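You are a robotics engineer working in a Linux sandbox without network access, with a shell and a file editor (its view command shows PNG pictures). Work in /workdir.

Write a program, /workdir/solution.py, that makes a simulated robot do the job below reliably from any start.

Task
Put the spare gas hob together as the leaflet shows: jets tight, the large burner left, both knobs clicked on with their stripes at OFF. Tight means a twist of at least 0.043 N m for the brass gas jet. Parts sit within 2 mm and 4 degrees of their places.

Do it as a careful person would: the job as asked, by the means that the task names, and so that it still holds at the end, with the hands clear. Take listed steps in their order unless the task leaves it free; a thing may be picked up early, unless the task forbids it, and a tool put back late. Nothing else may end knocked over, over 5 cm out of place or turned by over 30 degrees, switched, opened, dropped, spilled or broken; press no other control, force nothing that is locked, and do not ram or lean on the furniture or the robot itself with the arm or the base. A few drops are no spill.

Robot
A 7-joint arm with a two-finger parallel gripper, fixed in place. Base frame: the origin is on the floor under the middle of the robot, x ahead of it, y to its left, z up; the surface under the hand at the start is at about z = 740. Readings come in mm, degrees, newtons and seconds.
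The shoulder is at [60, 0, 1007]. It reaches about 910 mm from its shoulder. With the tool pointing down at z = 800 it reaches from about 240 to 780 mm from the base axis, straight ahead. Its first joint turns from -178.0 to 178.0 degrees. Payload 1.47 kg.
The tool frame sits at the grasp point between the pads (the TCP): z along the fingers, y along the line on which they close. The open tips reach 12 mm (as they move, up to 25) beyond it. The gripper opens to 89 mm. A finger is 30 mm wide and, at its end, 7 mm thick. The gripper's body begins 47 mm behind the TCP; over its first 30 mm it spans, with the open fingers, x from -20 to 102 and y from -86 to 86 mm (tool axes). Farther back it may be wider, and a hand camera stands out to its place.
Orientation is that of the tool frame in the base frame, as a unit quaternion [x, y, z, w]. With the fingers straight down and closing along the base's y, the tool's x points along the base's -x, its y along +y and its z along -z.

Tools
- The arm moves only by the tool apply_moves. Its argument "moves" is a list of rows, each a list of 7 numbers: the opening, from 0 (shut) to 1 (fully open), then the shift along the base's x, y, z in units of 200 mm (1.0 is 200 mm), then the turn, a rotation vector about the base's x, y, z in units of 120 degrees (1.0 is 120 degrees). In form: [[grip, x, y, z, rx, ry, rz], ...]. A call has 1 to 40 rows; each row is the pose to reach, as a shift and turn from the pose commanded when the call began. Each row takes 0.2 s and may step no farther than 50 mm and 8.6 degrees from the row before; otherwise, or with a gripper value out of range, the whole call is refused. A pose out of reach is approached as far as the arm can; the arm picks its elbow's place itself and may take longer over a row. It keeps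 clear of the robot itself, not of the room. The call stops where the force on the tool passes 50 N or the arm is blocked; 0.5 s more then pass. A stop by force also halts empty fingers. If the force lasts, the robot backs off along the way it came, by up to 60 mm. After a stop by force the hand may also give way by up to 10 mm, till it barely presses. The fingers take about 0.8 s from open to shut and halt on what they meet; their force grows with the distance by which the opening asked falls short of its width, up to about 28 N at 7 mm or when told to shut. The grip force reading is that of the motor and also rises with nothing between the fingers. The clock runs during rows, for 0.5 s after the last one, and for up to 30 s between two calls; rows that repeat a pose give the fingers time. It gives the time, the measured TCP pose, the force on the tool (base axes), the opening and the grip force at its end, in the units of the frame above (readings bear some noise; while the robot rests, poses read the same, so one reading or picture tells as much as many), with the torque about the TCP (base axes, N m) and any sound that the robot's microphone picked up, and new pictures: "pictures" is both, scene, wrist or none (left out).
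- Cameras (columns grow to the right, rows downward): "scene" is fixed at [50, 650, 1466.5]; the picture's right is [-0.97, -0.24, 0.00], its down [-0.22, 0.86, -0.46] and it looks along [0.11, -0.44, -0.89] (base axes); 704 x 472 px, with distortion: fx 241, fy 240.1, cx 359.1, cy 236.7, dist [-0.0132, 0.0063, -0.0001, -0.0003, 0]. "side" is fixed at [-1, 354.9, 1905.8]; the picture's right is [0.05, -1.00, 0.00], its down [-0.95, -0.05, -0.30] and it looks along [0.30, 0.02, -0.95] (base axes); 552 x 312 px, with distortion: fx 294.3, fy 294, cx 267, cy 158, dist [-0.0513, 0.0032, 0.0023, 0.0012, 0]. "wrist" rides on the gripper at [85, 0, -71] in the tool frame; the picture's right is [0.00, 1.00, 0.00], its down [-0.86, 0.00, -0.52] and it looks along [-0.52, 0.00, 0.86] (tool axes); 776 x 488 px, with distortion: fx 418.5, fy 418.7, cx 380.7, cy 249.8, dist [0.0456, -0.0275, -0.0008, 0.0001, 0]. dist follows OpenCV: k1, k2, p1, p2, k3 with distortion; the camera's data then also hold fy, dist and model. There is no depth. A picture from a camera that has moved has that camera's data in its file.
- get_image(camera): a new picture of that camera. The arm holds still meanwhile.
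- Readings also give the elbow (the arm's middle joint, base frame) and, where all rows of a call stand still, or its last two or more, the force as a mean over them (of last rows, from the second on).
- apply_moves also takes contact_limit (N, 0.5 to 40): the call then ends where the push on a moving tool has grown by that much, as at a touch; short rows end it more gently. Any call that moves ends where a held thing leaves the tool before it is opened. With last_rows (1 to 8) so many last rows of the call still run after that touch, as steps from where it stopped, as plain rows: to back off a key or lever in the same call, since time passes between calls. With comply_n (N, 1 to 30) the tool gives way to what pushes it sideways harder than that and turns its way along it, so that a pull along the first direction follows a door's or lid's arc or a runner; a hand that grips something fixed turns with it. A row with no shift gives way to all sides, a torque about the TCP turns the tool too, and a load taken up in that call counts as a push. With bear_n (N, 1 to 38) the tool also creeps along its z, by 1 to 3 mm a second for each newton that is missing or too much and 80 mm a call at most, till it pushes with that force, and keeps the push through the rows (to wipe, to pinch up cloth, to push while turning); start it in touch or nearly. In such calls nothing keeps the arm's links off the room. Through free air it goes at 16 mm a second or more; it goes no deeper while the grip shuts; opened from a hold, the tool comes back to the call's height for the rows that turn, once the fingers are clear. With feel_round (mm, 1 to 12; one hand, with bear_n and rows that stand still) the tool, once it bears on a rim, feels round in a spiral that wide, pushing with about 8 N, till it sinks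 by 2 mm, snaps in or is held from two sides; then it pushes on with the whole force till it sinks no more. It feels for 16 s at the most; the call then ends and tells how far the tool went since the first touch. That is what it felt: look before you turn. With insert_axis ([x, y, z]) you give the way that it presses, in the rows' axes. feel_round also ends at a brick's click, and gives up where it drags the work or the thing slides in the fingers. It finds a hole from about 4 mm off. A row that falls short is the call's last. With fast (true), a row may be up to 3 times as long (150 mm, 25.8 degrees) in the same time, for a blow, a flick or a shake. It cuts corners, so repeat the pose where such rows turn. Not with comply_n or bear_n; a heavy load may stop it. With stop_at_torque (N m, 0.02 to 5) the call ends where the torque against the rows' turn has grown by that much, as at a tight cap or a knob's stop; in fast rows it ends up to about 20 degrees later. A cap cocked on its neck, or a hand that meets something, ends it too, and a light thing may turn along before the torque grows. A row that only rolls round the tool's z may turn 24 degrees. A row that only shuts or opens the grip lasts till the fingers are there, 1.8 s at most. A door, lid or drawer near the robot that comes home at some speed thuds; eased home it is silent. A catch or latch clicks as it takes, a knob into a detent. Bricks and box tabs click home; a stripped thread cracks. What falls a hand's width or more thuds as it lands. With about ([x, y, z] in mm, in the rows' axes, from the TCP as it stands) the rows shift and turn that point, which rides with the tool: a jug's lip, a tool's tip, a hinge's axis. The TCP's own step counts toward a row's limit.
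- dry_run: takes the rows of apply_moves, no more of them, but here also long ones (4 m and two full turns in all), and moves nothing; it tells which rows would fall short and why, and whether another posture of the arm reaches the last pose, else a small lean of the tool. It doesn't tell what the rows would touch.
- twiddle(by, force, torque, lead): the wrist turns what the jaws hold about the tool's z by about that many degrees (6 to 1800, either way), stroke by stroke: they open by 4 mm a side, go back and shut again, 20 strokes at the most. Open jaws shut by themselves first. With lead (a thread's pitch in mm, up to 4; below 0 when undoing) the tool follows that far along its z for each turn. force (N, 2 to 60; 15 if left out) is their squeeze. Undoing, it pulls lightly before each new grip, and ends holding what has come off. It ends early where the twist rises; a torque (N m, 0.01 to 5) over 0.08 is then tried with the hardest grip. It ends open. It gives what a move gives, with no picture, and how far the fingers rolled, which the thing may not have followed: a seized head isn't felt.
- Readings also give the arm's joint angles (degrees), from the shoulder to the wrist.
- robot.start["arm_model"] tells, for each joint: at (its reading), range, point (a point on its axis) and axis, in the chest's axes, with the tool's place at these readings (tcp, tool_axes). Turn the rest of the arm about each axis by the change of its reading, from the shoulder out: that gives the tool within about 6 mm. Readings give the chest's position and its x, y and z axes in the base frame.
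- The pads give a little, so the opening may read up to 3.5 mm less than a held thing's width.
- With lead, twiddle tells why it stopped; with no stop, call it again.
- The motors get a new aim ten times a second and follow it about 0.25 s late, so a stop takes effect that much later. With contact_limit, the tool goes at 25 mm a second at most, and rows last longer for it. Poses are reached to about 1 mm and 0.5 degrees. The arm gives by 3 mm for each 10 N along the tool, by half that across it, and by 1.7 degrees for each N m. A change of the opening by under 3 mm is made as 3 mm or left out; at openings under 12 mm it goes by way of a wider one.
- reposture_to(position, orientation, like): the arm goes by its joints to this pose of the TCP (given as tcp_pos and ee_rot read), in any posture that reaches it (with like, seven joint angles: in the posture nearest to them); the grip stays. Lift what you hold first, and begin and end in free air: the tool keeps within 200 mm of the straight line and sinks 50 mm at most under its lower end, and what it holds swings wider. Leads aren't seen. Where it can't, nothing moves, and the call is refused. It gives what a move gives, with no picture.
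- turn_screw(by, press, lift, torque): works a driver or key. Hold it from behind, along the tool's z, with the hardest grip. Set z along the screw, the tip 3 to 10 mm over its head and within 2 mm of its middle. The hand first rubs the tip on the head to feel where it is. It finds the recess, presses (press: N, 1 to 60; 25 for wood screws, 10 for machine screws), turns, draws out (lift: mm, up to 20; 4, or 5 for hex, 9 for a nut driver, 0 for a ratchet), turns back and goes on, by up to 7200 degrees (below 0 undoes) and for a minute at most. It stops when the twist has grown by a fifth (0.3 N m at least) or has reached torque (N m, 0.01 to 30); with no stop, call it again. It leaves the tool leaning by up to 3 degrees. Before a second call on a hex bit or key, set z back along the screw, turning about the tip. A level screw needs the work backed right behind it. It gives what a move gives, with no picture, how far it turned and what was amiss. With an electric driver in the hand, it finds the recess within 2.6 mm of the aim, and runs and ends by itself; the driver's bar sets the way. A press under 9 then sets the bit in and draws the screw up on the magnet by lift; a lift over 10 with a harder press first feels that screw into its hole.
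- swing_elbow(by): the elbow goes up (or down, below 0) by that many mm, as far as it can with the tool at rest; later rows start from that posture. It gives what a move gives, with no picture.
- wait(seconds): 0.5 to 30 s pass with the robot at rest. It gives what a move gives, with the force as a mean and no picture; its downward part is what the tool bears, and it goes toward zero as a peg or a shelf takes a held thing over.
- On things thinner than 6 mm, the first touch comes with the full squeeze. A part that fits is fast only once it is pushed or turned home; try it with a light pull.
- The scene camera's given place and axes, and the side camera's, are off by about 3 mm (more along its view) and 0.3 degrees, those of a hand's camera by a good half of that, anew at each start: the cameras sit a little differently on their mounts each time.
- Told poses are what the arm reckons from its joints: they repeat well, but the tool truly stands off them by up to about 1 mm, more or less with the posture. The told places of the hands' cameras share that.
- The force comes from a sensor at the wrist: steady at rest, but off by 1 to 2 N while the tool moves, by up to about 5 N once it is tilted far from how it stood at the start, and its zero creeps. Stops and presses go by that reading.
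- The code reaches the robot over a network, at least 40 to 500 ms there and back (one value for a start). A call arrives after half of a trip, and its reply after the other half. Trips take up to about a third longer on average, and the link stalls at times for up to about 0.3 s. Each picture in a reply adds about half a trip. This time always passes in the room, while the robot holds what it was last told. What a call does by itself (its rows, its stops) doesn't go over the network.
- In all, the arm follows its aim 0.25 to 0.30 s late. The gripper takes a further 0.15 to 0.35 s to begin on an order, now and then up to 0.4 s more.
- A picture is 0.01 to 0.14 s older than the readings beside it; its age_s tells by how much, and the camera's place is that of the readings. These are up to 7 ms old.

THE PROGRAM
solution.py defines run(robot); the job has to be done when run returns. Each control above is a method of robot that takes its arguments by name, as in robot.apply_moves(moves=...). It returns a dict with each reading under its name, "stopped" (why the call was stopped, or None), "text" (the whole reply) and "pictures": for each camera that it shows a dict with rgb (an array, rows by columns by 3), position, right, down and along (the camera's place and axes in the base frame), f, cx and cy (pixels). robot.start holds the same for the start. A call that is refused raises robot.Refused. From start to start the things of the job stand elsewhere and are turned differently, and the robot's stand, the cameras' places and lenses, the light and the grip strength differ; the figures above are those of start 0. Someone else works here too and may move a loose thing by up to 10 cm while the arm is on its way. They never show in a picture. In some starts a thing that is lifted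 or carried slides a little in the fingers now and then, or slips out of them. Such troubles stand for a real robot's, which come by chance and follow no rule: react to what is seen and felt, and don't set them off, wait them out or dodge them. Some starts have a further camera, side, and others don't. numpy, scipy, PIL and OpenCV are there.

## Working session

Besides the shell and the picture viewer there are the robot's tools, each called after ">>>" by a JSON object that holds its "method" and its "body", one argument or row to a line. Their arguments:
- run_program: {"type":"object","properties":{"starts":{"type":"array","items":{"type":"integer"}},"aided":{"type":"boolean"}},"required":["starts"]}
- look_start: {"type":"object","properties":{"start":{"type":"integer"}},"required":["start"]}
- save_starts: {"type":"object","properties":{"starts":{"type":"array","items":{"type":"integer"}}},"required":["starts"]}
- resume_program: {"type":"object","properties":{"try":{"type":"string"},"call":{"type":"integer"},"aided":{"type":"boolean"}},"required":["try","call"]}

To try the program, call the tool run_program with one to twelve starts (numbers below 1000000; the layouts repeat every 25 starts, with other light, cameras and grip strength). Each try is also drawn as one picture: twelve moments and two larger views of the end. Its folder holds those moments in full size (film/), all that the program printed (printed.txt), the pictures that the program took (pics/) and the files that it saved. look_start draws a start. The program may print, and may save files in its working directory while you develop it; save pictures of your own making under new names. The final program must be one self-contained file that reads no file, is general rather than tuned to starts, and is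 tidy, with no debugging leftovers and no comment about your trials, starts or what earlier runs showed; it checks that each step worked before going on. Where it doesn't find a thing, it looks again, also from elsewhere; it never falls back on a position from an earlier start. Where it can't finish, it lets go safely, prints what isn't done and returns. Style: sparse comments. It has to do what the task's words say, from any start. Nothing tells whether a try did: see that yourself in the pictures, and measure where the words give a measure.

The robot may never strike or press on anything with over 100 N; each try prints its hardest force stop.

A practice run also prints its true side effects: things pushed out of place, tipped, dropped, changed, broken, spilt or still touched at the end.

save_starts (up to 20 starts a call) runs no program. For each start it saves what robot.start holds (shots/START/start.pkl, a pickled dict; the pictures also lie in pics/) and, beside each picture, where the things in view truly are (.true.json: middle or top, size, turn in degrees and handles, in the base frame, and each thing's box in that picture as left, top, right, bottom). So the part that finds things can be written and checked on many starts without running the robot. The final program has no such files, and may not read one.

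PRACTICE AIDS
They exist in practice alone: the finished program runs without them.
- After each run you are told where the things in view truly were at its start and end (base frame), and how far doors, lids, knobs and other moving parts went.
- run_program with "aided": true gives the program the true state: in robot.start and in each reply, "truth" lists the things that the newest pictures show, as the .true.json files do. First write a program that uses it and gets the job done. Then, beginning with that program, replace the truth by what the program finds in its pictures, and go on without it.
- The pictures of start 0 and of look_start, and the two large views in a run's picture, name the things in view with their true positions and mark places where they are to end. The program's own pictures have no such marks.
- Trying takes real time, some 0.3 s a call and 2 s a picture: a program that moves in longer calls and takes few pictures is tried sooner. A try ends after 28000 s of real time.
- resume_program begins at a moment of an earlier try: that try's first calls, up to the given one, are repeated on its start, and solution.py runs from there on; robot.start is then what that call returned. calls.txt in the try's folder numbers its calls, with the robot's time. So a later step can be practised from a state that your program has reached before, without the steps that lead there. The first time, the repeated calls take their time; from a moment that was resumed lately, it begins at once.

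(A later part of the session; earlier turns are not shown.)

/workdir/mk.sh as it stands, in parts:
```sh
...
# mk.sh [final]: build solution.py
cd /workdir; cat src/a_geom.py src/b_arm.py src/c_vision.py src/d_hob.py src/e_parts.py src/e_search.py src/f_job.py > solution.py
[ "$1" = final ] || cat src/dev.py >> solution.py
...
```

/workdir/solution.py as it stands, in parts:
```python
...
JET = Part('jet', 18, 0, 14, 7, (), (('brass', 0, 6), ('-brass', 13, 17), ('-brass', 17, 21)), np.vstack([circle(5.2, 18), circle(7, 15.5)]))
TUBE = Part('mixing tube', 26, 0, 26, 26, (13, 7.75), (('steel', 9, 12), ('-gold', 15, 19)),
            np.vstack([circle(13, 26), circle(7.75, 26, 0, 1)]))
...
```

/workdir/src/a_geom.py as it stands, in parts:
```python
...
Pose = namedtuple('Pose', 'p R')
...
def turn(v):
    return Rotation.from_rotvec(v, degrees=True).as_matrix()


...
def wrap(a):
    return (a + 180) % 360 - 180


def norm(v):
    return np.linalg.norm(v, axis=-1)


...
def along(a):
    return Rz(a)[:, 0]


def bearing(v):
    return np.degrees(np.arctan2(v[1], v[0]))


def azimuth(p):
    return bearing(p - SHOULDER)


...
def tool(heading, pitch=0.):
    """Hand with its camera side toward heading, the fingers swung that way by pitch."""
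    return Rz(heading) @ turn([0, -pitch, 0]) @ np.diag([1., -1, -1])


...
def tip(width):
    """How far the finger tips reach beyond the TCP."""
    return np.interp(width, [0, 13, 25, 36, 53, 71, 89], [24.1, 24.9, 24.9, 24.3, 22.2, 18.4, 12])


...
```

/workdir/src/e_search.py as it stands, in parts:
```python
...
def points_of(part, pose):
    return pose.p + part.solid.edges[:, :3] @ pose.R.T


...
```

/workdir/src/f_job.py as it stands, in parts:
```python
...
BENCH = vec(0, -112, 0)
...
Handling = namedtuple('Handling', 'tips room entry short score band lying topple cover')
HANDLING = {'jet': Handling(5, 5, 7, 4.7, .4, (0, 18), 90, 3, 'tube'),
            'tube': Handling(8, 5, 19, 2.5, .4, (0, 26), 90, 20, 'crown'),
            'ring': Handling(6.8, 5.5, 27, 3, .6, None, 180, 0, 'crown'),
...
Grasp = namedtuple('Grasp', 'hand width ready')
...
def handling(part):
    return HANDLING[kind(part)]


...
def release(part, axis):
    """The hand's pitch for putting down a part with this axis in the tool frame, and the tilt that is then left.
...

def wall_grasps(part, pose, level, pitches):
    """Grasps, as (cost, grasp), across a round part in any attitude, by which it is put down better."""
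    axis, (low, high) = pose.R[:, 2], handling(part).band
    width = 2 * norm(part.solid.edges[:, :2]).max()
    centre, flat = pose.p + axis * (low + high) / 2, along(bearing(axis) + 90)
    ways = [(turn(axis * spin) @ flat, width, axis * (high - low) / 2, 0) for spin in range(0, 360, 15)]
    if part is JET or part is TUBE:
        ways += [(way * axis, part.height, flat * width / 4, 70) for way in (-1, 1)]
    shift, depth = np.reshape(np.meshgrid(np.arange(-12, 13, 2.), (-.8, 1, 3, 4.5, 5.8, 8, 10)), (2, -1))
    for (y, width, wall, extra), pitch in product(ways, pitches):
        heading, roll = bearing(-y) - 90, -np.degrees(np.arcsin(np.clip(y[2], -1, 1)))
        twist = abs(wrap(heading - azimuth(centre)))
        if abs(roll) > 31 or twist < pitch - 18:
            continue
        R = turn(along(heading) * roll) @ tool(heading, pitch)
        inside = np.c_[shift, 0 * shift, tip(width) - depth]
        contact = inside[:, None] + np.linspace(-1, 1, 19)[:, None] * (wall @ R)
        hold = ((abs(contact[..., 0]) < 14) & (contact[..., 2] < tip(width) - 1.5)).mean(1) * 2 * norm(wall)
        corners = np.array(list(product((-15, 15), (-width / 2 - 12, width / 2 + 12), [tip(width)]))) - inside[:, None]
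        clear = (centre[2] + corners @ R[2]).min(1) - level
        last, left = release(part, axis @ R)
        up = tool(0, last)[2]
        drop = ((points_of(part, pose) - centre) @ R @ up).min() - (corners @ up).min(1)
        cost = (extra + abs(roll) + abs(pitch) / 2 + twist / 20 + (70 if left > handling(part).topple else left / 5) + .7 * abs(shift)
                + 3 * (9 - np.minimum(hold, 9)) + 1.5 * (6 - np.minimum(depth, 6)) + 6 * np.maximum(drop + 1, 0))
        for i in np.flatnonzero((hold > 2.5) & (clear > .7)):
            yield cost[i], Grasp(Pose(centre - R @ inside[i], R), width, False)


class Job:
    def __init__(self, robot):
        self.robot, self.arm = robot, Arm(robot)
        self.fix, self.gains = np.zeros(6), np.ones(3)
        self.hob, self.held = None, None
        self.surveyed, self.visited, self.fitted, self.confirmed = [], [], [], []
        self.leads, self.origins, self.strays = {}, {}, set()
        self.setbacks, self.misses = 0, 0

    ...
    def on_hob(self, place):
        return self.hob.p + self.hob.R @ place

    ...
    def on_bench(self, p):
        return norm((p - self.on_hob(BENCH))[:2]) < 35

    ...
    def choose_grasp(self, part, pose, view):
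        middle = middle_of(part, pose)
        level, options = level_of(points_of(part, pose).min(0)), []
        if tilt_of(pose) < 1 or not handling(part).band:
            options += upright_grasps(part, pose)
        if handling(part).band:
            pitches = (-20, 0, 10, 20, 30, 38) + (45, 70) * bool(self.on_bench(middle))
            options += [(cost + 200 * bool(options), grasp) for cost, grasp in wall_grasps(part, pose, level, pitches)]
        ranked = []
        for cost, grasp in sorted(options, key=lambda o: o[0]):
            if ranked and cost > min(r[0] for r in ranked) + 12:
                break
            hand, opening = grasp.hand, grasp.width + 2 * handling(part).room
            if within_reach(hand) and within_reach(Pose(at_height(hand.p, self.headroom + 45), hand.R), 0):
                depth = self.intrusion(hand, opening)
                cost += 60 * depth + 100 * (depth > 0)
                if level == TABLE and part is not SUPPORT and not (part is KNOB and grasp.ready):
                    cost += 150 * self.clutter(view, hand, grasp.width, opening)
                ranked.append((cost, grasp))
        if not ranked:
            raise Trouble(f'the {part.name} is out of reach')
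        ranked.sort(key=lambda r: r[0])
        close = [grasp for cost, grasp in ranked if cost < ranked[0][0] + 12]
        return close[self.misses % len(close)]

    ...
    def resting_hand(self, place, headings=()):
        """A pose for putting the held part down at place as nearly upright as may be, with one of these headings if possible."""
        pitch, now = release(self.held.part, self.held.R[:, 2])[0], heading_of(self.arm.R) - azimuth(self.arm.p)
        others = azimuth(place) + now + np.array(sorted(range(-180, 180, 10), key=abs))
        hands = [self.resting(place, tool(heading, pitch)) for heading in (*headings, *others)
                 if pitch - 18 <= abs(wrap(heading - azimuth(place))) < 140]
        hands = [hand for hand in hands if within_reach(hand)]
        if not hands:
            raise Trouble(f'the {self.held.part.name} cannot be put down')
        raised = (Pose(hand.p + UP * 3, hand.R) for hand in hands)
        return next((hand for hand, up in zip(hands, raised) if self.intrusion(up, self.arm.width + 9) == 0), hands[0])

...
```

```bash
cd /workdir && cat src/dev.py src/drop.py t29.py jlib.py lib.py brief.sh ctx.sh
```

```text
# ---- development hooks, not part of the final program
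import pickle, sys, traceback, functools, time as _time
_LOG = open('log.txt', 'w'); _S = dict(n=0, pic=0, job=None, T=[], t=0)
def log(*a): print(*a, file=_LOG, flush=True)
def _r(x, k=1): return np.round(np.asarray(x, float), k).tolist()
def _where():
    names = [f.name for f in traceback.extract_stack() if f.name not in ('w', 'call', '_snap2', 'snap', '_run_code', '_run_module_as_main', '<module>', 'send', '_where', '<genexpr>', '<listcomp>', 'run', 'fit')]
    return '.'.join(names[-3:])
_KNOWN = ('time', 'tcp_pos', 'ee_rot', 'force:', 'moment', 'width', 'grasp_force', 'joint angles', 'elbow', 'chest', 'joints allow', 'mean force')
class Proxy:
    def __init__(s, r): s._r = r; s.start = r.start; s.Refused = r.Refused
    def __getattr__(s, name):
        def call(**kw):
            _S['n'] += 1
            try: r = getattr(s._r, name)(**kw)
            except Exception as e: log(_S['n'], name, 'REFUSED', e); raise
            if name == 'get_image':
                _S['T'] = r.get('truth', []); _S['pic'] += 1; j = _S['job']; im = dict(r['pictures'][kw['camera']])
                im['rgb'] = cv2.imencode('.png', np.ascontiguousarray(im['rgb']))[1]
                pickle.dump(dict(im=im, hand=tuple(j.arm.measured), w=j.arm.width, fix=j.fix, gains=j.gains, hob=j.hob and tuple(j.hob), T=_S['T'], where=_where(),
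                                 held=j.held and (j.held.part.name, j.held.p, j.held.R), fitted=[(p.name, q) for p, q in j.fitted]), open(f"v{_S['n']:04d}.pkl", 'wb'))
                log(_S['n'], 'PIC', _where())
            else:
                ex = [t for t in r['text'].split('\n') if not t.startswith(_KNOWN)]
                ex = ' '.join(ex).replace("the force on the tool changed by as much as was asked; the commanded pose now lies on the row's line, as far along as the tool got", 'TOUCH').replace('; the commanded pose is now the measured one', '')
                _S['t'] = r['time']
                log(_S['n'], _where() if name == 'apply_moves' else name, 't', r['time'], r['tcp_pos'], 'F', r['force'], 'Mz', r['moment'][2], 'w', r['width'], 'q', np.round(r['joint angles']).astype(int).tolist(), ex)
            return r
        return call
def _true(part, p, T=None):
    T = [t for t in T or _S['T'] if part.name.split()[-1] == t['name'].split()[-1]]
    return min(T, key=lambda t: norm(vec(*t['centre']) - p)) if T else None
def _vs(part, pose):
    c = pose.p + pose.R[:, 2] * part.height / 2; t = _true(part, c)
    return '' if t is None else f"err {_r(c - t['centre'])} true tilt {t['tilt']} yaw {t['yaw']} mine {bearing(pose.R[:, 0]):.1f}"
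def _hook(name, f):
    old = getattr(Job, name)
    @functools.wraps(old)
    def w(self, *a, **k):
        try: out = old(self, *a, **k)
        except (Trouble, GaveUp) as e:
            if not getattr(e, 'told', 0): e.told = 1; log('!!', name, e)
            raise
        try: t = f(self, out, *a, **k)
        except Exception as e: t = 'hook failed ' + repr(e)
        if t is not None: log('##', name, t)
        return out
    setattr(Job, name, w)
def _hob(j):
    T = [t for t in _S['T'] if t['name'] == 'spare gas hob']
    s = f'{_r(j.hob.p)} {j.back - 90:.2f}'
    if T: R = Rz(T[0]['yaw']); s += f" err {_r((j.hob.p - at_height(T[0]['centre'], 790) - R @ [-11.2, 30.9, 0])[:2])} {wrap(j.back - 90 - T[0]['yaw']):.2f}"
    return s
_hook('locate_hob', lambda j, o: f'{o} {_hob(j)}')
_hook('calibrate', lambda j, o: f'{_r(j.fix, 2)} {_hob(j)}')
_hook('track_hob', lambda j, o, v: f'{o} {len(read_words(v, j.hob))} {_hob(j)}')
_hook('advance', lambda *a: None); _hook('recover', lambda *a: None); _hook('is_fast', lambda j, o: o)
_hook('hob_unmoved', lambda j, o, v: None if o else f'{o} {len(read_words(v, j.hob))}')
_hook('examine', lambda j, o, part, p, *a, **k: f'{part.name} at {_r(j.in_hob_frame(p), 0)} -> ' + ('None' if not o else f'{_r(o[0].p)} up {o[0].R[2, 2]:.0f} {_vs(part, o[0])}'))
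_hook('choose_grasp', lambda j, o, part, *a: f'twist {wrap(heading_of(o.R) - azimuth(o.p)):.0f} pitch {np.degrees(np.arcsin(o.R[2, 0])):.0f} roll {np.degrees(np.arcsin(o.R[2, 1])):.0f} slack {slack(*o):.0f} intr {j.intrusion(o, part.width + 12):.0f}')
def _inhand(j, o, v):
    h, share = o; p, R = v.hand; t = _true(h.part, p, getattr(v, 'T', None))
    s = f'{h.part.name} shift {_r(h.p - j.held.p)} tilt {rotvec(h.R @ j.held.R.T)[1]:.1f} share {share:.2f}'
    if t: s += f" TRUE shift {_r(R.T @ (t['centre'] - p) - j.held.p - j.held.R[:, 2] * h.part.height / 2)} tilt {t['tilt']}"
    return s
_hook('in_hand', _inhand)
_hook('lower_home', lambda j, o, *a: f'short {o:.1f}')
def _sits(j, o, part, side):
    pl = j.place_of(part, side); t = _true(part, pl.p + UP * part.height / 2)
    return f"{part.name} {side} {o} " + ('' if not t else f"{_vs(part, pl)} z {t['foot_top_z']}")
_hook('sits_right', _sits)
_hook('fit', lambda j, o, part, side: f"DONE {part.name} {side} setbacks {j.setbacks} t {_S['t']} cpu {_time.process_time():.0f}")
_init = Job.__init__
def _new(self, robot): _S['job'] = self; _init(self, robot)
Job.__init__ = _new
_run = run
def run(robot):
    _run(Proxy(robot)); print('calls', _S['n'], 'pictures', _S['pic'], 'time', _S['t'])
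_snap = Job.snap
def _snap2(self):
    v = _snap(self); v.T = _S['T']; return v
Job.snap = _snap2


# ---- development only: lets go of parts in mid-carry to exercise the recovery
import random
_D = dict(armed=False, done=set(), rng=None)
_CHANCE = dict(jet=.25, tube=.5, ring=.35, crown=.5, cap=.5, support=.35, knob=.6)
_carry, _send, _fit = Job.carry, Arm.send, Job.fit
def _carry2(self, hand, least=0.):
    _D['rng'] = _D['rng'] or random.Random(int(self.robot.start['pictures']['wrist']['rgb'].sum()) + _SEED)
    key = len(self.fitted)
    if key not in _D['done']:
        _D['done'].add(key); _D['armed'] = _D['rng'].random() < _CHANCE[self.held.part.name.split()[-1]]
    try: return _carry(self, hand, least)
    finally: _D['armed'] = False
def _send2(self, poses, **o):
    if _D['armed'] and norm((poses[-1].p - self.p)[:2]) > 30:
        _D['armed'] = False; k = _D['rng'].randrange(len(poses)); w = self.width
        rows = [[(w + 7) / 89 if i >= k else 0., *map(float, (p - self.p) / 200), *map(float, rotvec(R @ self.R.T) / 120)] for i, (p, R) in enumerate(poses[:k + 3])]
        r = self.robot.apply_moves(moves=rows); self.adopt(r); self.grip(0)
        j = _S['job']; v = j.snap(); t = _true(j.held.part, self.p)
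        log('!! DROPPED', j.held.part.name, 'row', k, 'of', len(poses), 'hand', _r(j.in_hob_frame(self.p), 0), t and (_r(j.in_hob_frame(vec(*t['centre'])), 0), 'tilt', t['tilt']))
        raise Trouble('the held thing left the tool')
    return _send(self, poses, **o)
def _fit2(self, part, side):
    try: _fit(self, part, side)
    except GaveUp as e:
        print('GAVE UP', e); self.recover()
Job.carry, Arm.send, Job.fit = _carry2, _send2, _fit2
_SEED = 1
exec(open('jlib.py').read())
def show(j,part,pose,v,name):
    t0=time.time(); g=j.choose_grasp(part,pose,v); h=g.hand; band=handling(part).band or (0,0)
    c=h.R.T@(pose.p+pose.R[:,2]*np.mean(band)-h.p); ax=h.R.T@pose.R[:,2]
    s=f"{name}: twist {wrap(heading_of(h.R)-azimuth(h.p)):.0f} pitch {pitch_of(h.R):.0f} roll {np.degrees(np.arcsin(h.R[2,1])):.0f} u {c[0]:.1f} d {tip(g.width)-c[2]:.1f} w {g.width:.0f} ready {g.ready} intr {j.intrusion(h,g.width+12):.1f} rel {np.round(release(part,ax))}"
    j.held=Held(part,h.R.T@(pose.p-h.p),h.R.T@pose.R,g.width); j.arm.p,j.arm.R=h; j.arm.reply['width']=g.width
    if not g.ready:
        j.put_down=lambda hand:setattr(j,'last',hand); j.carry_to_hob=lambda h:None; j.put_on_bench(); r=j.last; q=j.held_at(r)
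        s+=f" -> head {wrap(heading_of(r.R)-j.back):.0f} intr {j.intrusion(Pose(r.p+UP*3,r.R),g.width+9):.1f} tilt {tilt_of(q):.0f} to {wrap(bearing(q.R[:,2])-j.back):.0f} fingers {(r.p+hand_points(g.width)@r.R.T)[:180,2].min()-HOB_TOP:.1f}"
    print(s,f'{time.time()-t0:.1f}s'); return None if g.ready else q
def lying(j,part,place,way,tilt):
    R=Rz(j.back+way)@turn([0,tilt,0])@Rz(90); p=Pose(j.on_hob(vec(*place))-R[:,2]*part.height/2,R)
    return Pose(p.p-UP*(points_of(part,p)[:,2].min()-j.on_hob(vec(*place))[2]),R)
for run in ('023_start50','023_start12'):
  v=getview(pics(run,'examine')[0]); print(run)
  for part,n,tilt in ((JET,0,90),(JET,1,180),(TUBE,3,90),(SMALL_CROWN,7,180),(LARGE_CAP,8,180),(SMALL_CAP,9,180),(KNOB,12,127),(KNOB,13,127)):
    for place,way in (((100,-260,-50),30),((-60,-165,-50),90))[:2 if tilt==90 else 1]:
        j=job_at(v); j.fitted=STEPS[:n]; j.clutter=lambda *a:0; pose=lying(j,part,place,way,tilt)
        for k in range(4):
            q=show(j,part,pose,v,'  '*k+part.name)
            if q is None or tilt_of(q)<=handling(part).topple+.1: break
            pose=lying(j,part,BENCH,bearing(q.R[:,2])-j.back,handling(part).lying)
import glob,json,pickle,time,sys
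exec(''.join(open(f'/workdir/src/{n}.py').read() for n in ('a_geom','b_arm','c_vision','d_hob','e_parts','e_search','f_job')))
exec(open('/workdir/lib.py').read().split('\n',2)[2])
class Stub:
    start=dict(width=89,tcp_pos=[450,0,1093],ee_rot=[0,1,0,0],pictures={})
def job_at(v):
    j=Job(Stub()); j.hob=v.hob; j.fix=v.d['fix']; j.fitted=[(PARTS[n],s) for n,s in v.d['fitted']]; return j
import glob,json,pickle,time,sys
exec(''.join(open(f'/workdir/src/{n}.py').read() for n in ('a_geom','c_vision','d_hob','e_parts','e_search')))
from vw import grid
def load(f): return pickle.load(open(f,'rb'))
KINDS={'brass gas jet':JET,'mixing tube':TUBE,'steel drip ring':RING,'large burner crown':LARGE_CROWN,'small burner crown':SMALL_CROWN,'large burner cap':LARGE_CAP,'small burner cap':SMALL_CAP,'iron pan support':SUPPORT,'black gas knob':KNOB}
def draw(v,outline,pose,half,size=220,g=.7):
    c=pose.p+pose.R@outline[:,:3].mean(0); u=v.project(c); s=size/(2*half*v.data['f']/((c-v.eye)@v.axes[2]))
    M=np.array([[s,0,size/2-s*u[0]],[0,s,size/2-s*u[1]]])
    a=(255*(cv2.warpAffine(v.data['rgb'][...,::-1],M,(size,size),flags=cv2.INTER_CUBIC)/255.)**g).astype(np.uint8)
    N=np.cross(outline[:,3:6],UP)@pose.R.T; f=((v.eye-pose.p-outline[:,:3]@pose.R.T)*N).sum(1)>0
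    for q in v.project(pose.p+(outline[:,:3]-np.outer(outline[:,6]*f,UP))@pose.R.T):
        x,y=(M@[*q,1]).round().astype(int)
        if 0<=x<size and 0<=y<size: a[y:y+2,x:x+2]=(0,255,0)
    return a
def label(a,t,y=12): cv2.putText(a,t,(2,y),0,.42,(0,0,0),3); cv2.putText(a,t,(2,y),0,.42,(0,255,255)); return a
PARTS={p.name:p for p in KINDS.values()}
def getview(f,gains=1.):
    d=load(f); im=dict(d['im']); im['rgb']=cv2.imdecode(im['rgb'],1)
    v=View(im,Pose(*d['hand']),d['w'],d['fix'],d.get('gains',gains)); v.d=d; v.hob=d['hob'] and Pose(*d['hob']); v.n=f[-8:-4]; return v
def pics(run,key=''):
    out=[]
    for l in open(f'/workdir/runs/{run}/log.txt'):
        if ' PIC ' in l and key in l: out.append(f'/workdir/runs/{run}/v{int(l.split()[0]):04d}.pkl')
    return out
def small(v,k=.6,g=.8): return label(cv2.resize((255*(v.data['rgb'][...,::-1]/255.)**g).astype(np.uint8),None,fx=k,fy=k,interpolation=cv2.INTER_AREA),v.n+' '+v.d['where'])
#!/bin/bash
# brief.sh RUN : troubles, slides and odd things of each start of a run
for d in runs/$1*; do echo "== $d $(tail -1 $d/printed.txt)"; python3 - $d <<'P'
import sys,re
for l in open(sys.argv[1]+'/log.txt'):
    l=l.rstrip()
    if l.startswith('!!') or 'left the tool' in l or 'REFUSED' in l or 'thud' in l or 'crack' in l or 'hook failed' in l: print('  ',l[:170])
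    elif l.startswith('## in_hand'):
        m=re.search(r'TRUE shift \[(.*)\] tilt (\S+)',l)
        if m:
            x,y,z=map(float,m[1].split(','))
            if max(abs(x),abs(z))>2.6 or float(m[2])>2: print('  ',l)
    elif l.startswith('## sits_right') and 'False' in l: print('  ',l)
    elif l.startswith('## examine'):
        m=re.search(r'err \[(.*?)\]',l)
        if m and max(abs(float(v)) for v in m[1].split(','))>2.4: print('  ',l)
P
done
#!/bin/bash
# ctx.sh RUN FROM TO : log between two call numbers
awk -v a=$2 -v b=$3 '$1+0>0{last=$1} last>=a && last<=b' runs/$1/log.txt | sed -E 's/ q \[[^]]*\]//; s/Mz \S+ //' | cut -c1-${4:-170}
```

```bash
cd /workdir && ls bak1 && grep -n "def " bak1/f_job.py | head -80 && sed -n '/def lay_jet/,/def in_hand/p' bak1/f_job.py && sed -n '/^def grasps/,/^class Job/p' bak1/f_job.py
```

```text
a_geom.py
b_arm.py
c_vision.py
d_hob.py
dev.py
drop.py
e_parts.py
f_job.py
18:def handling(part):
22:def is_upright(pose):
26:def level_of(p):
30:def hand_points(opening):
38:def gripping(point, R, width):
45:    def __init__(self, robot):
54:    def on_hob(self, place):
57:    def in_hob_frame(self, p):
61:    def back(self):
64:    def place_of(self, part, side):
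68:    def over_hob(self, p, margin=0.):
73:    def headroom(self):
77:    def intrusion(self, hand, opening):
90:    def snap(self):
94:    def viewpoint(self, target, distance, twist=0., pitch=25):
105:    def look_at(self, target, distance, twist=0., pitch=25, opening=89):
112:    def find_hob(self, afresh=False):
129:    def locate_hob(self):
140:    def calibrate(self):
156:    def hob_unmoved(self, view):
161:    def track_hob(self, view):
173:    def watch_hob(self, place=vec(20, -90, 0), twist=0):
182:    def survey(self, shift=0.):
186:    def is_loose(self, part, p, view):
196:    def sightings(self, view, part, half, levels):
209:    def examine(self, part, p):
229:    def ranked_leads(self, part, side, dead_ends):
242:    def find(self, part, side):
259:    def clutter(self, view, hand, width, opening, level):
271:    def grasps(self, part, pose):
296:    def choose_grasp(self, part, pose, view):
310:    def still_there(self, view, part, pose):
318:    def grip(self, part, pose, hand):
340:    def has_part(self):
343:    def is_fast(self):
351:    def holding_at(self, p, R):
355:    def carry(self, hand, least=0.):
362:    def carry_to_hob(self, hand):
376:    def let_go(self):
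382:    def put_down(self, hand):
391:    def rest_on_hob(self, swing, lift=0.):
397:    def turned(self, swing):
402:    def lay_jet(self, pose, view):
412:    def tip_jet(self, pose):
443:    def draw_near(self):
455:    def in_hand(self, view):
463:    def aim(self, part, side):
472:    def lower_home(self, part, z):
484:    def start_thread(self):
490:    def tighten(self):
514:    def click_on(self):
524:    def has_slid(self, first, view):
529:    def put_in_place(self, part, side, first):
545:    def sits_right(self, part, side):
554:    def recover(self):
571:    def advance(self, part, side):
606:    def fit(self, part, side):
622:    def run(self):
629:    def withdraw(self):
640:def run(robot):
    def lay_jet(self, pose, view):
        """Lays a jet on the hob with its bore to the left, where the hand has room to lie low."""
        self.grip(JET, pose, self.choose_grasp(JET, pose, view))
        heading = heading_of(self.arm.R) + self.back + 90 - bearing(-pose.R[:, 2])
        middle = self.held.p + self.held.R[:, 2] * 9
        self.held = Held(JET, middle * (1, 0, 1), self.held.R)
        hand = self.holding_at(self.on_hob(REST + UP * 7), tool(heading))
        self.carry_to_hob(hand)
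        self.put_down(hand)

    def tip_jet(self, pose):
        """Stands a lying jet up on its bore, or lays one down that stands on its nozzle."""
        arm, middle = self.arm, pose.p + pose.R[:, 2] * 9
        self.leads = [at_height(middle, HOB_TOP)]
        if abs(pose.R[2, 2]) < .5:
            heading, pitches, heights = bearing(-pose.R[:, 2]), (70, -20), (7, 9)
            R = tool(heading, 70)
            hand = Pose(at_height(middle, HOB_TOP + 1) - along(heading) * 3 - R @ vec(-15, 0, 24.9), R)
        else:
            heading, pitches, heights = self.back + 90, (-20, 70), (9, 7)
            R = tool(heading, -20)
            hand = Pose(at_height(middle, HOB_TOP + 12) + along(heading) * 6 - R @ vec(-15, 0, 24.9), R)
        arm.opening = 26
        arm.travel(Pose(hand.p + UP * 22, R), hand.p[2] + 45)
        if not self.still_there(self.snap(), JET, pose):
            raise Trouble('the jet is no longer where it was')
        if arm.lower(hand.p[2] - 3 * (pitches[0] > 0)):
            arm.go(arm.p + UP * 1.1)
        arm.grip(0)
        if not 11 < arm.width < 16:
            raise Trouble('the fingers did not get the jet')
        self.held, self.origin = Held(JET, arm.R.T @ (middle - arm.p) * (1, 0, 1), np.eye(3)), Pose(arm.p, arm.R)
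        arm.go(arm.p + UP * 25)
        R = tool(heading, pitches[1])
        arm.go(*self.holding_at(at_height(middle, HOB_TOP + 32), R))
        arm.go(*self.holding_at(at_height(middle, HOB_TOP + heights[1] + 5), R))
        arm.lower(arm.p[2] - 10)
        arm.grip(26)
        self.held = None
        arm.go(arm.p + UP * 40)

    def draw_near(self):
        """Slides the gripped support along the hob's side till an upright hand reaches it."""
        arm = self.arm
        upright, way = tool(heading_of(arm.R)), -self.hob.R[:, 1]
        start = arm.p + arm.R[:, 2] * 25 + UP * 25
        distance = next((d for d in range(30, 160, 10) if within_reach(Pose(start + way * d + UP * 90, upright), 15)), 160)
        arm.go(arm.p + UP * 1.5)
        arm.go(arm.p + way * distance, step=5, contact_limit=12)
        self.let_go()

    # Fitting

    def in_hand(self, view):
```

```bash
cd /workdir && OMP_NUM_THREADS=1 timeout 500 python3 t29.py
```

```text
023_start50
jet: twist 53 pitch 0 roll -0 u -0.0 d 5.8 w 14 ready False intr 0.0 rel [ 0. 90.] -> head -90 intr 0.0 tilt 90 to -90 fingers 1.1 0.1s
  jet: twist -85 pitch -20 roll 0 u -4.0 d -0.8 w 14 ready False intr 0.0 rel [70.  0.] -> head -88 intr 0.0 tilt 0 to 102 fingers -1.1 0.0s
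jet: twist -4 pitch -0 roll -0 u 6.0 d 5.8 w 18 ready False intr 0.0 rel [ 0. 90.] -> head -8 intr 0.0 tilt 90 to 82 fingers 1.1 0.3s
  jet: twist 84 pitch -20 roll 0 u -4.0 d -0.8 w 14 ready False intr 0.0 rel [70.  0.] -> head 80 intr 0.0 tilt 0 to -21 fingers -1.1 0.0s
jet: twist -7 pitch -0 roll -0 u -8.0 d 5.8 w 14 ready False intr 0.0 rel [ 70. 110.] -> head -90 intr 0.0 tilt 110 to -90 fingers 1.1 0.5s
  jet: twist -85 pitch -20 roll 0 u -4.0 d -0.8 w 14 ready False intr 0.0 rel [70.  0.] -> head -88 intr 0.0 tilt 0 to 109 fingers -1.1 0.0s
mixing tube: twist 53 pitch 0 roll -0 u -2.0 d 8.0 w 26 ready False intr 0.0 rel [70. 20.] -> head 49 intr 0.0 tilt 20 to 49 fingers 1.7 0.1s
mixing tube: twist -4 pitch -0 roll -0 u 6.0 d 8.0 w 26 ready False intr 0.0 rel [ 0. 90.] -> head -8 intr 0.0 tilt 90 to 82 fingers 5.0 1.4s
  mixing tube: twist 86 pitch 0 roll 0 u -2.0 d 8.0 w 26 ready False intr 0.0 rel [70. 20.] -> head 82 intr 0.0 tilt 20 to 82 fingers 1.7 0.1s
small crown: twist -7 pitch -0 roll -0 u 0.0 d 3.0 w 42 ready False intr 0.0 rel [  0. 180.] -> head -11 intr 0.0 tilt 180 to -11 fingers 2.0 0.3s
  small crown: twist -54 pitch 70 roll -0 u -12.0 d 3.0 w 42 ready False intr 0.0 rel [-42.  68.] -> head -128 intr 0.0 tilt 68 to 52 fingers 1.3 0.1s
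large cap: twist -7 pitch -0 roll -0 u 0.0 d 3.0 w 60 ready False intr 0.0 rel [  0. 180.] -> head -11 intr 0.0 tilt 180 to -11 fingers 1.5 0.3s
  large cap: twist -7 pitch 0 roll 0 u -0.0 d 3.0 w 60 ready False intr 0.0 rel [  0. 180.] -> head -11 intr 0.0 tilt 180 to -11 fingers 1.5 0.3s
    large cap: twist -7 pitch -0 roll -0 u 0.0 d 3.0 w 60 ready False intr 0.0 rel [  0. 180.] -> head -11 intr 0.0 tilt 180 to -11 fingers 1.5 0.4s
      large cap: twist -7 pitch 0 roll -0 u -0.0 d 3.0 w 60 ready False intr 0.0 rel [  0. 180.] -> head -11 intr 0.0 tilt 180 to -11 fingers 1.5 0.4s
small cap: twist -7 pitch -0 roll -0 u 0.0 d 3.0 w 44 ready False intr 0.0 rel [  0. 180.] -> head -11 intr 0.0 tilt 180 to -11 fingers 1.5 0.4s
  small cap: twist -7 pitch 0 roll 0 u -0.0 d 3.0 w 44 ready False intr 0.0 rel [  0. 180.] -> head -11 intr 0.0 tilt 180 to -11 fingers 1.5 0.4s
    small cap: twist -7 pitch -0 roll -0 u 0.0 d 3.0 w 44 ready False intr 0.0 rel [  0. 180.] -> head -11 intr 0.0 tilt 180 to -11 fingers 1.5 0.4s
      small cap: twist -7 pitch 0 roll -0 u -0.0 d 3.0 w 44 ready False intr 0.0 rel [  0. 180.] -> head -11 intr 0.0 tilt 180 to -11 fingers 1.5 0.4s
knob: twist -128 pitch 38 roll 0 u 0.0 d 5.8 w 36 ready False intr 0.0 rel [-42.  47.] -> head -132 intr 0.0 tilt 47 to 48 fingers 2.3 0.2s
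knob: twist -128 pitch 38 roll 0 u 0.0 d 5.8 w 36 ready False intr 0.0 rel [-42.  47.] -> head -132 intr 0.0 tilt 47 to 48 fingers 2.3 0.2s
023_start12
jet: twist 36 pitch 0 roll 0 u -0.0 d 5.8 w 14 ready False intr 0.0 rel [ 0. 90.] -> head -90 intr 0.0 tilt 90 to -90 fingers 1.1 0.1s
  jet: twist -95 pitch -20 roll 0 u -4.0 d -0.8 w 14 ready False intr 0.0 rel [70.  0.] -> head -89 intr 0.0 tilt 0 to 79 fingers -1.1 0.0s
jet: twist -14 pitch -0 roll -0 u 6.0 d 5.8 w 18 ready False intr 0.0 rel [ 0. 90.] -> head -8 intr 0.0 tilt 90 to 82 fingers 1.1 0.3s
  jet: twist 74 pitch -20 roll 0 u -4.0 d -0.8 w 14 ready False intr 0.0 rel [70.  0.] -> head 81 intr 0.0 tilt 0 to -41 fingers -1.1 0.0s
jet: twist 6 pitch 0 roll -0 u -8.0 d 5.8 w 14 ready False intr 0.0 rel [ 70. 110.] -> head -90 intr 0.0 tilt 110 to -90 fingers 1.1 0.5s
  jet: twist -95 pitch -20 roll 0 u -4.0 d -0.8 w 14 ready False intr 0.0 rel [70.  0.] -> head -89 intr 0.0 tilt 0 to 79 fingers -1.1 0.0s
mixing tube: twist 36 pitch 0 roll 0 u -2.0 d 8.0 w 26 ready False intr 0.0 rel [70. 20.] -> head 62 intr 0.0 tilt 20 to 62 fingers 1.7 0.1s
mixing tube: twist -14 pitch -0 roll -0 u 6.0 d 8.0 w 26 ready False intr 0.0 rel [ 0. 90.] -> head -8 intr 0.0 tilt 90 to 82 fingers 5.0 1.6s
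  mixing tube: twist 75 pitch 0 roll 0 u -2.0 d 8.0 w 26 ready False intr 0.0 rel [70. 20.] -> head 82 intr 0.0 tilt 20 to 82 fingers 1.7 0.1s
small crown: twist 6 pitch 0 roll -0 u -0.0 d 3.0 w 42 ready False intr 0.0 rel [  0. 180.] -> head 13 intr 0.0 tilt 180 to 13 fingers 2.0 0.4s
  small crown: twist -55 pitch 70 roll -0 u -12.0 d 3.0 w 42 ready False intr 0.0 rel [-42.  68.] -> head -129 intr 0.0 tilt 68 to 51 fingers 1.3 0.1s
large cap: twist 6 pitch 0 roll -0 u -0.0 d 3.0 w 60 ready False intr 0.0 rel [  0. 180.] -> head 13 intr 0.0 tilt 180 to 13 fingers 1.5 0.4s
  large cap: twist 6 pitch -0 roll 0 u 0.0 d 3.0 w 60 ready False intr 0.0 rel [  0. 180.] -> head 13 intr 0.0 tilt 180 to 13 fingers 1.5 0.4s
    large cap: twist 6 pitch 0 roll 0 u -0.0 d 3.0 w 60 ready False intr 0.0 rel [  0. 180.] -> head 13 intr 0.0 tilt 180 to 13 fingers 1.5 0.4s
      large cap: twist 6 pitch 0 roll 0 u -0.0 d 3.0 w 60 ready False intr 0.0 rel [  0. 180.] -> head 13 intr 0.0 tilt 180 to 13 fingers 1.5 0.4s
small cap: twist 6 pitch 0 roll -0 u -0.0 d 3.0 w 44 ready False intr 0.0 rel [  0. 180.] -> head 13 intr 0.0 tilt 180 to 13 fingers 1.5 0.4s
  small cap: twist 6 pitch -0 roll 0 u 0.0 d 3.0 w 44 ready False intr 0.0 rel [  0. 180.] -> head 13 intr 0.0 tilt 180 to 13 fingers 1.5 0.4s
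    small cap: twist 6 pitch 0 roll 0 u -0.0 d 3.0 w 44 ready False intr 0.0 rel [  0. 180.] -> head 13 intr 0.0 tilt 180 to 13 fingers 1.5 0.4s
      small cap: twist 6 pitch 0 roll 0 u -0.0 d 3.0 w 44 ready False intr 0.0 rel [  0. 180.] -> head 13 intr 0.0 tilt 180 to 13 fingers 1.5 0.4s
knob: twist -144 pitch 38 roll 0 u 0.0 d 5.8 w 36 ready False intr 0.0 rel [-42.  47.] -> head -128 intr 0.0 tilt 47 to 52 fingers 2.3 0.2s
knob: twist -144 pitch 38 roll 0 u 0.0 d 5.8 w 36 ready False intr 0.0 rel [-42.  47.] -> head -128 intr 0.0 tilt 47 to 52 fingers 2.3 0.2s
```

```bash
cd /workdir && python3 - <<'E'
import re
s=open('src/f_job.py').read()
old=s[s.index('def wall_grasps'):s.index('class Job:')]
new='''def wall_grasps(part, pose, level, on_bench):
    """Grasps, as (cost, grasp), across a round part in any attitude, by which it is put down better."""
    axis, (low, high) = pose.R[:, 2], handling(part).band
    width = 2 * norm(part.solid.edges[:, :2]).max()
    centre, flat = pose.p + axis * (low + high) / 2, along(bearing(axis) + 90)
    ways = [(turn(axis * spin) @ flat, width, axis * (high - low) / 2, 0) for spin in range(0, 360, 15)]
    if part is JET or part is TUBE:
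        ways += [(way * axis, part.height, flat * width / 4, 70) for way in (-1, 1)]
    shift, depth = np.reshape(np.meshgrid(np.arange(-13.3, 13), (-.8, 1, 3, 4.5, 5.8, 8, 10)), (2, -1))
    for (y, width, wall, extra), pitch in product(ways, (-20, 0, 10, 20, 30, 38) + (45, 70) * on_bench):
        heading, roll = bearing(-y) - 90, -np.degrees(np.arcsin(np.clip(y[2], -1, 1)))
        if abs(roll) > 31 or not wrist_allows(centre, heading, pitch):
            continue
        R = turn(along(heading) * roll) @ tool(heading, pitch)
        inside = np.c_[shift, 0 * shift, tip(width) - depth]
        contact = inside[:, None] + np.linspace(-1, 1, 19)[:, None] * (wall @ R)
        hold = ((abs(contact[..., 0]) < 14) & (contact[..., 2] < tip(width) - 1.5)).mean(1) * 2 * norm(wall)
        corners = np.array(list(product((-15, 15), (-width / 2 - 12, width / 2 + 12), [tip(width)]))) - inside[:, None]
        clear = (centre[2] + corners @ R[2]).min(1) - level
        last, left = release(part, axis @ R)
        up = tool(0, last)[2]
        drop = ((points_of(part, pose) - centre) @ R @ up).min() - (corners @ up).min(1)
        cost = (extra + abs(roll) + (abs(pitch) + abs(last)) / 2 + 40 * (last > 45)
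                + abs(wrap(heading - azimuth(centre)) - 90 * (pitch > 40)) / 20
                + (left / 5 if left <= handling(part).topple else 150 if on_bench else 30)
                + .7 * abs(shift) + 3 * (9 - np.minimum(hold, 9)) + 1.5 * (6 - np.minimum(depth, 6)) + 8 * np.maximum(drop + 1.5, 0))
        for i in np.flatnonzero((hold > 2.5) & (clear > .7)):
            yield cost[i], Grasp(Pose(centre - R @ inside[i], R), width, False)


'''
s=s.replace(old,new)
s=s.replace('''            pitches = (-20, 0, 10, 20, 30, 38) + (45, 70) * bool(self.on_bench(middle))
            options += [(cost + 200 * bool(options), grasp) for cost, grasp in wall_grasps(part, pose, level, pitches)]
''','''            detour = 200 if options else 0
            options += [(cost + detour, grasp) for cost, grasp in wall_grasps(part, pose, level, self.on_bench(middle))]
''')
s=s.replace("        return norm((p - self.on_hob(BENCH))[:2]) < 35","        return bool(norm((p - self.on_hob(BENCH))[:2]) < 35)")
s=s.replace('''                 if pitch - 18 <= abs(wrap(heading - azimuth(place))) < 140]''','''                 if wrist_allows(place, heading, pitch)]''')
s=s.replace("'tube': Handling(8, 5, 19, 2.5, .4, (0, 26), 90, 20, 'crown')","'tube': Handling(8, 5, 19, 2.5, .4, (0, 26), 90, 12, 'crown')")
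open('src/f_job.py','w').write(s)
a=open('src/a_geom.py').read()
a=a.rstrip('\n')+'''


def wrist_allows(p, heading, pitch):
    """A hand that lies low has to point across the arm, or the wrist would stretch straight."""
    return (pitch - 20 if pitch > 40 else -145) < wrap(heading - azimuth(p)) < 145
'''
open('src/a_geom.py','w').write(a)
E
OMP_NUM_THREADS=1 timeout 500 python3 t29.py
```

```text
023_start50
jet: twist 53 pitch 0 roll -0 u -0.3 d 4.5 w 14 ready False intr 0.0 rel [ 0. 90.] -> head -90 intr 0.0 tilt 90 to -90 fingers 2.4 0.2s
  jet: twist 96 pitch 70 roll 0 u -8.3 d -0.8 w 14 ready False intr 0.0 rel [-20.   0.] -> head 93 intr 0.0 tilt 0 to 52 fingers 1.8 0.0s
jet: twist -4 pitch -0 roll -0 u 5.7 d 4.5 w 18 ready False intr 0.0 rel [ 0. 90.] -> head -8 intr 0.0 tilt 90 to 82 fingers 2.4 0.6s
  jet: twist 84 pitch -20 roll 0 u -5.3 d -0.8 w 14 ready False intr 0.0 rel [70.  0.] -> head 80 intr 0.0 tilt 0 to -51 fingers 0.2 0.0s
jet: twist -54 pitch 20 roll -0 u 2.7 d 1.0 w 14 ready False intr 0.0 rel [-42. 118.] -> head -127 intr 0.0 tilt 118 to 53 fingers 1.4 0.2s
  jet: twist 55 pitch -20 roll -0 u -5.3 d -0.8 w 14 ready False intr 0.0 rel [70.  0.] -> head 51 intr 0.0 tilt 0 to 149 fingers 0.2 0.0s
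mixing tube: twist 53 pitch 0 roll -0 u -0.3 d 8.0 w 26 ready False intr 0.0 rel [ 0. 90.] -> head -90 intr 0.0 tilt 90 to -90 fingers 5.0 0.3s
  mixing tube: twist 96 pitch 70 roll 0 u -4.3 d 4.5 w 26 ready False intr 0.0 rel [-20.   0.] -> head 92 intr 0.0 tilt 0 to 55 fingers 2.2 0.1s
mixing tube: twist -4 pitch -0 roll -0 u 5.7 d 8.0 w 26 ready False intr 0.0 rel [ 0. 90.] -> head -8 intr 0.0 tilt 90 to 82 fingers 5.0 2.8s
  mixing tube: twist -96 pitch 38 roll 0 u -0.3 d 3.0 w 26 ready False intr 0.0 rel [-42.  10.] -> head -130 intr 0.0 tilt 10 to 50 fingers 2.6 0.1s
small crown: twist -7 pitch -0 roll -0 u -0.3 d 3.0 w 42 ready False intr 0.0 rel [  0. 180.] -> head -11 intr 0.0 tilt 180 to -11 fingers 2.0 0.7s
  small crown: twist 85 pitch 70 roll 0 u -12.3 d 3.0 w 42 ready False intr 0.0 rel [-42.  68.] -> head 131 intr 0.0 tilt 68 to -49 fingers 1.1 0.1s
large cap: twist -7 pitch -0 roll -0 u -0.3 d 3.0 w 60 ready False intr 0.0 rel [  0. 180.] -> head -11 intr 0.0 tilt 180 to -11 fingers 1.5 0.7s
  large cap: twist 84 pitch 70 roll 0 u -13.3 d 5.8 w 60 ready False intr 0.0 rel [-42.  68.] -> head 130 intr 0.0 tilt 68 to -50 fingers 6.1 0.1s
small cap: twist -7 pitch -0 roll -0 u -0.3 d 3.0 w 44 ready False intr 0.0 rel [  0. 180.] -> head -11 intr 0.0 tilt 180 to -11 fingers 1.5 0.7s
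  small cap: twist 85 pitch 70 roll 0 u -12.3 d 3.0 w 44 ready False intr 0.0 rel [-42.  68.] -> head 131 intr 0.0 tilt 68 to -49 fingers 1.4 0.1s
knob: twist 54 pitch 0 roll -0 u -0.3 d 8.0 w 36 ready False intr 0.0 rel [  0. 127.] -> head 50 intr 0.0 tilt 127 to 50 fingers 9.7 0.4s
  knob: twist -127 pitch 38 roll 0 u -0.3 d 5.8 w 36 ready False intr 0.0 rel [-42.  47.] -> head -131 intr 0.0 tilt 47 to 49 fingers 2.1 0.1s
knob: twist 54 pitch 0 roll -0 u -0.3 d 8.0 w 36 ready False intr 0.0 rel [  0. 127.] -> head 50 intr 0.0 tilt 127 to 50 fingers 9.7 0.4s
  knob: twist -127 pitch 38 roll 0 u -0.3 d 5.8 w 36 ready False intr 0.0 rel [-42.  47.] -> head -131 intr 0.0 tilt 47 to 49 fingers 2.1 0.1s
023_start12
jet: twist 36 pitch 0 roll 0 u -0.3 d 4.5 w 14 ready False intr 0.0 rel [ 0. 90.] -> head -90 intr 0.0 tilt 90 to -90 fingers 2.4 0.1s
  jet: twist 86 pitch 70 roll 0 u -8.3 d -0.8 w 14 ready False intr 0.0 rel [-20.   0.] -> head 92 intr 0.0 tilt 0 to 77 fingers 1.8 0.0s
jet: twist -14 pitch -0 roll -0 u 5.7 d 4.5 w 18 ready False intr 0.0 rel [ 0. 90.] -> head -8 intr 0.0 tilt 90 to 82 fingers 2.4 0.6s
  jet: twist 74 pitch -20 roll -0 u -5.3 d -0.8 w 14 ready False intr 0.0 rel [70.  0.] -> head 81 intr 0.0 tilt 0 to -18 fingers 0.2 0.0s
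jet: twist 6 pitch 20 roll -0 u 3.7 d 1.0 w 14 ready False intr 0.0 rel [-42. 118.] -> head 133 intr 0.0 tilt 118 to -47 fingers 2.1 0.3s
  jet: twist 127 pitch 45 roll 0 u -6.3 d -0.8 w 14 ready False intr 0.0 rel [-42.   3.] -> head 134 intr 1.6 tilt 3 to -46 fingers -4.3 0.1s
mixing tube: twist 36 pitch 0 roll 0 u -0.3 d 8.0 w 26 ready False intr 0.0 rel [ 0. 90.] -> head -90 intr 0.0 tilt 90 to -90 fingers 5.0 0.3s
  mixing tube: twist 85 pitch 70 roll 0 u -4.3 d 4.5 w 26 ready False intr 0.0 rel [-20.   0.] -> head 92 intr 0.0 tilt 0 to 96 fingers 2.2 0.1s
mixing tube: twist -14 pitch -0 roll -0 u 5.7 d 8.0 w 26 ready False intr 0.0 rel [ 0. 90.] -> head -8 intr 0.0 tilt 90 to 82 fingers 5.0 2.8s
  mixing tube: twist -106 pitch 38 roll 0 u -0.3 d 3.0 w 26 ready False intr 0.0 rel [-42.  10.] -> head -129 intr 0.0 tilt 10 to 51 fingers 2.6 0.1s
small crown: twist 6 pitch 0 roll -0 u -0.3 d 3.0 w 42 ready False intr 0.0 rel [  0. 180.] -> head 13 intr 0.0 tilt 180 to 13 fingers 2.0 0.7s
  small crown: twist 98 pitch 70 roll 0 u -12.3 d 3.0 w 42 ready False intr 0.0 rel [-42.  68.] -> head 134 intr 0.0 tilt 68 to -46 fingers 1.1 0.1s
large cap: twist 6 pitch 0 roll -0 u -0.3 d 3.0 w 60 ready False intr 0.0 rel [  0. 180.] -> head 13 intr 0.0 tilt 180 to 13 fingers 1.5 0.7s
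  large cap: twist 97 pitch 70 roll 0 u -13.3 d 5.8 w 60 ready False intr 0.0 rel [-42.  68.] -> head 134 intr 0.0 tilt 68 to -46 fingers 6.1 0.1s
small cap: twist 6 pitch 0 roll -0 u -0.3 d 3.0 w 44 ready False intr 0.0 rel [  0. 180.] -> head 13 intr 0.0 tilt 180 to 13 fingers 1.5 0.7s
  small cap: twist 98 pitch 70 roll 0 u -12.3 d 3.0 w 44 ready False intr 0.0 rel [-42.  68.] -> head 134 intr 0.0 tilt 68 to -46 fingers 1.4 0.1s
knob: twist 37 pitch 0 roll 0 u -0.3 d 8.0 w 36 ready False intr 0.0 rel [  0. 127.] -> head 43 intr 0.0 tilt 127 to 43 fingers 9.7 0.4s
  knob: twist -144 pitch 38 roll 0 u -0.3 d 5.8 w 36 ready False intr 0.0 rel [-42.  47.] -> head -137 intr 0.0 tilt 47 to 43 fingers 2.1 0.1s
knob: twist 37 pitch 0 roll 0 u -0.3 d 8.0 w 36 ready False intr 0.0 rel [  0. 127.] -> head 43 intr 0.0 tilt 127 to 43 fingers 9.7 0.4s
  knob: twist -144 pitch 38 roll 0 u -0.3 d 5.8 w 36 ready False intr 0.0 rel [-42.  47.] -> head -137 intr 0.0 tilt 47 to 43 fingers 2.1 0.1s
```

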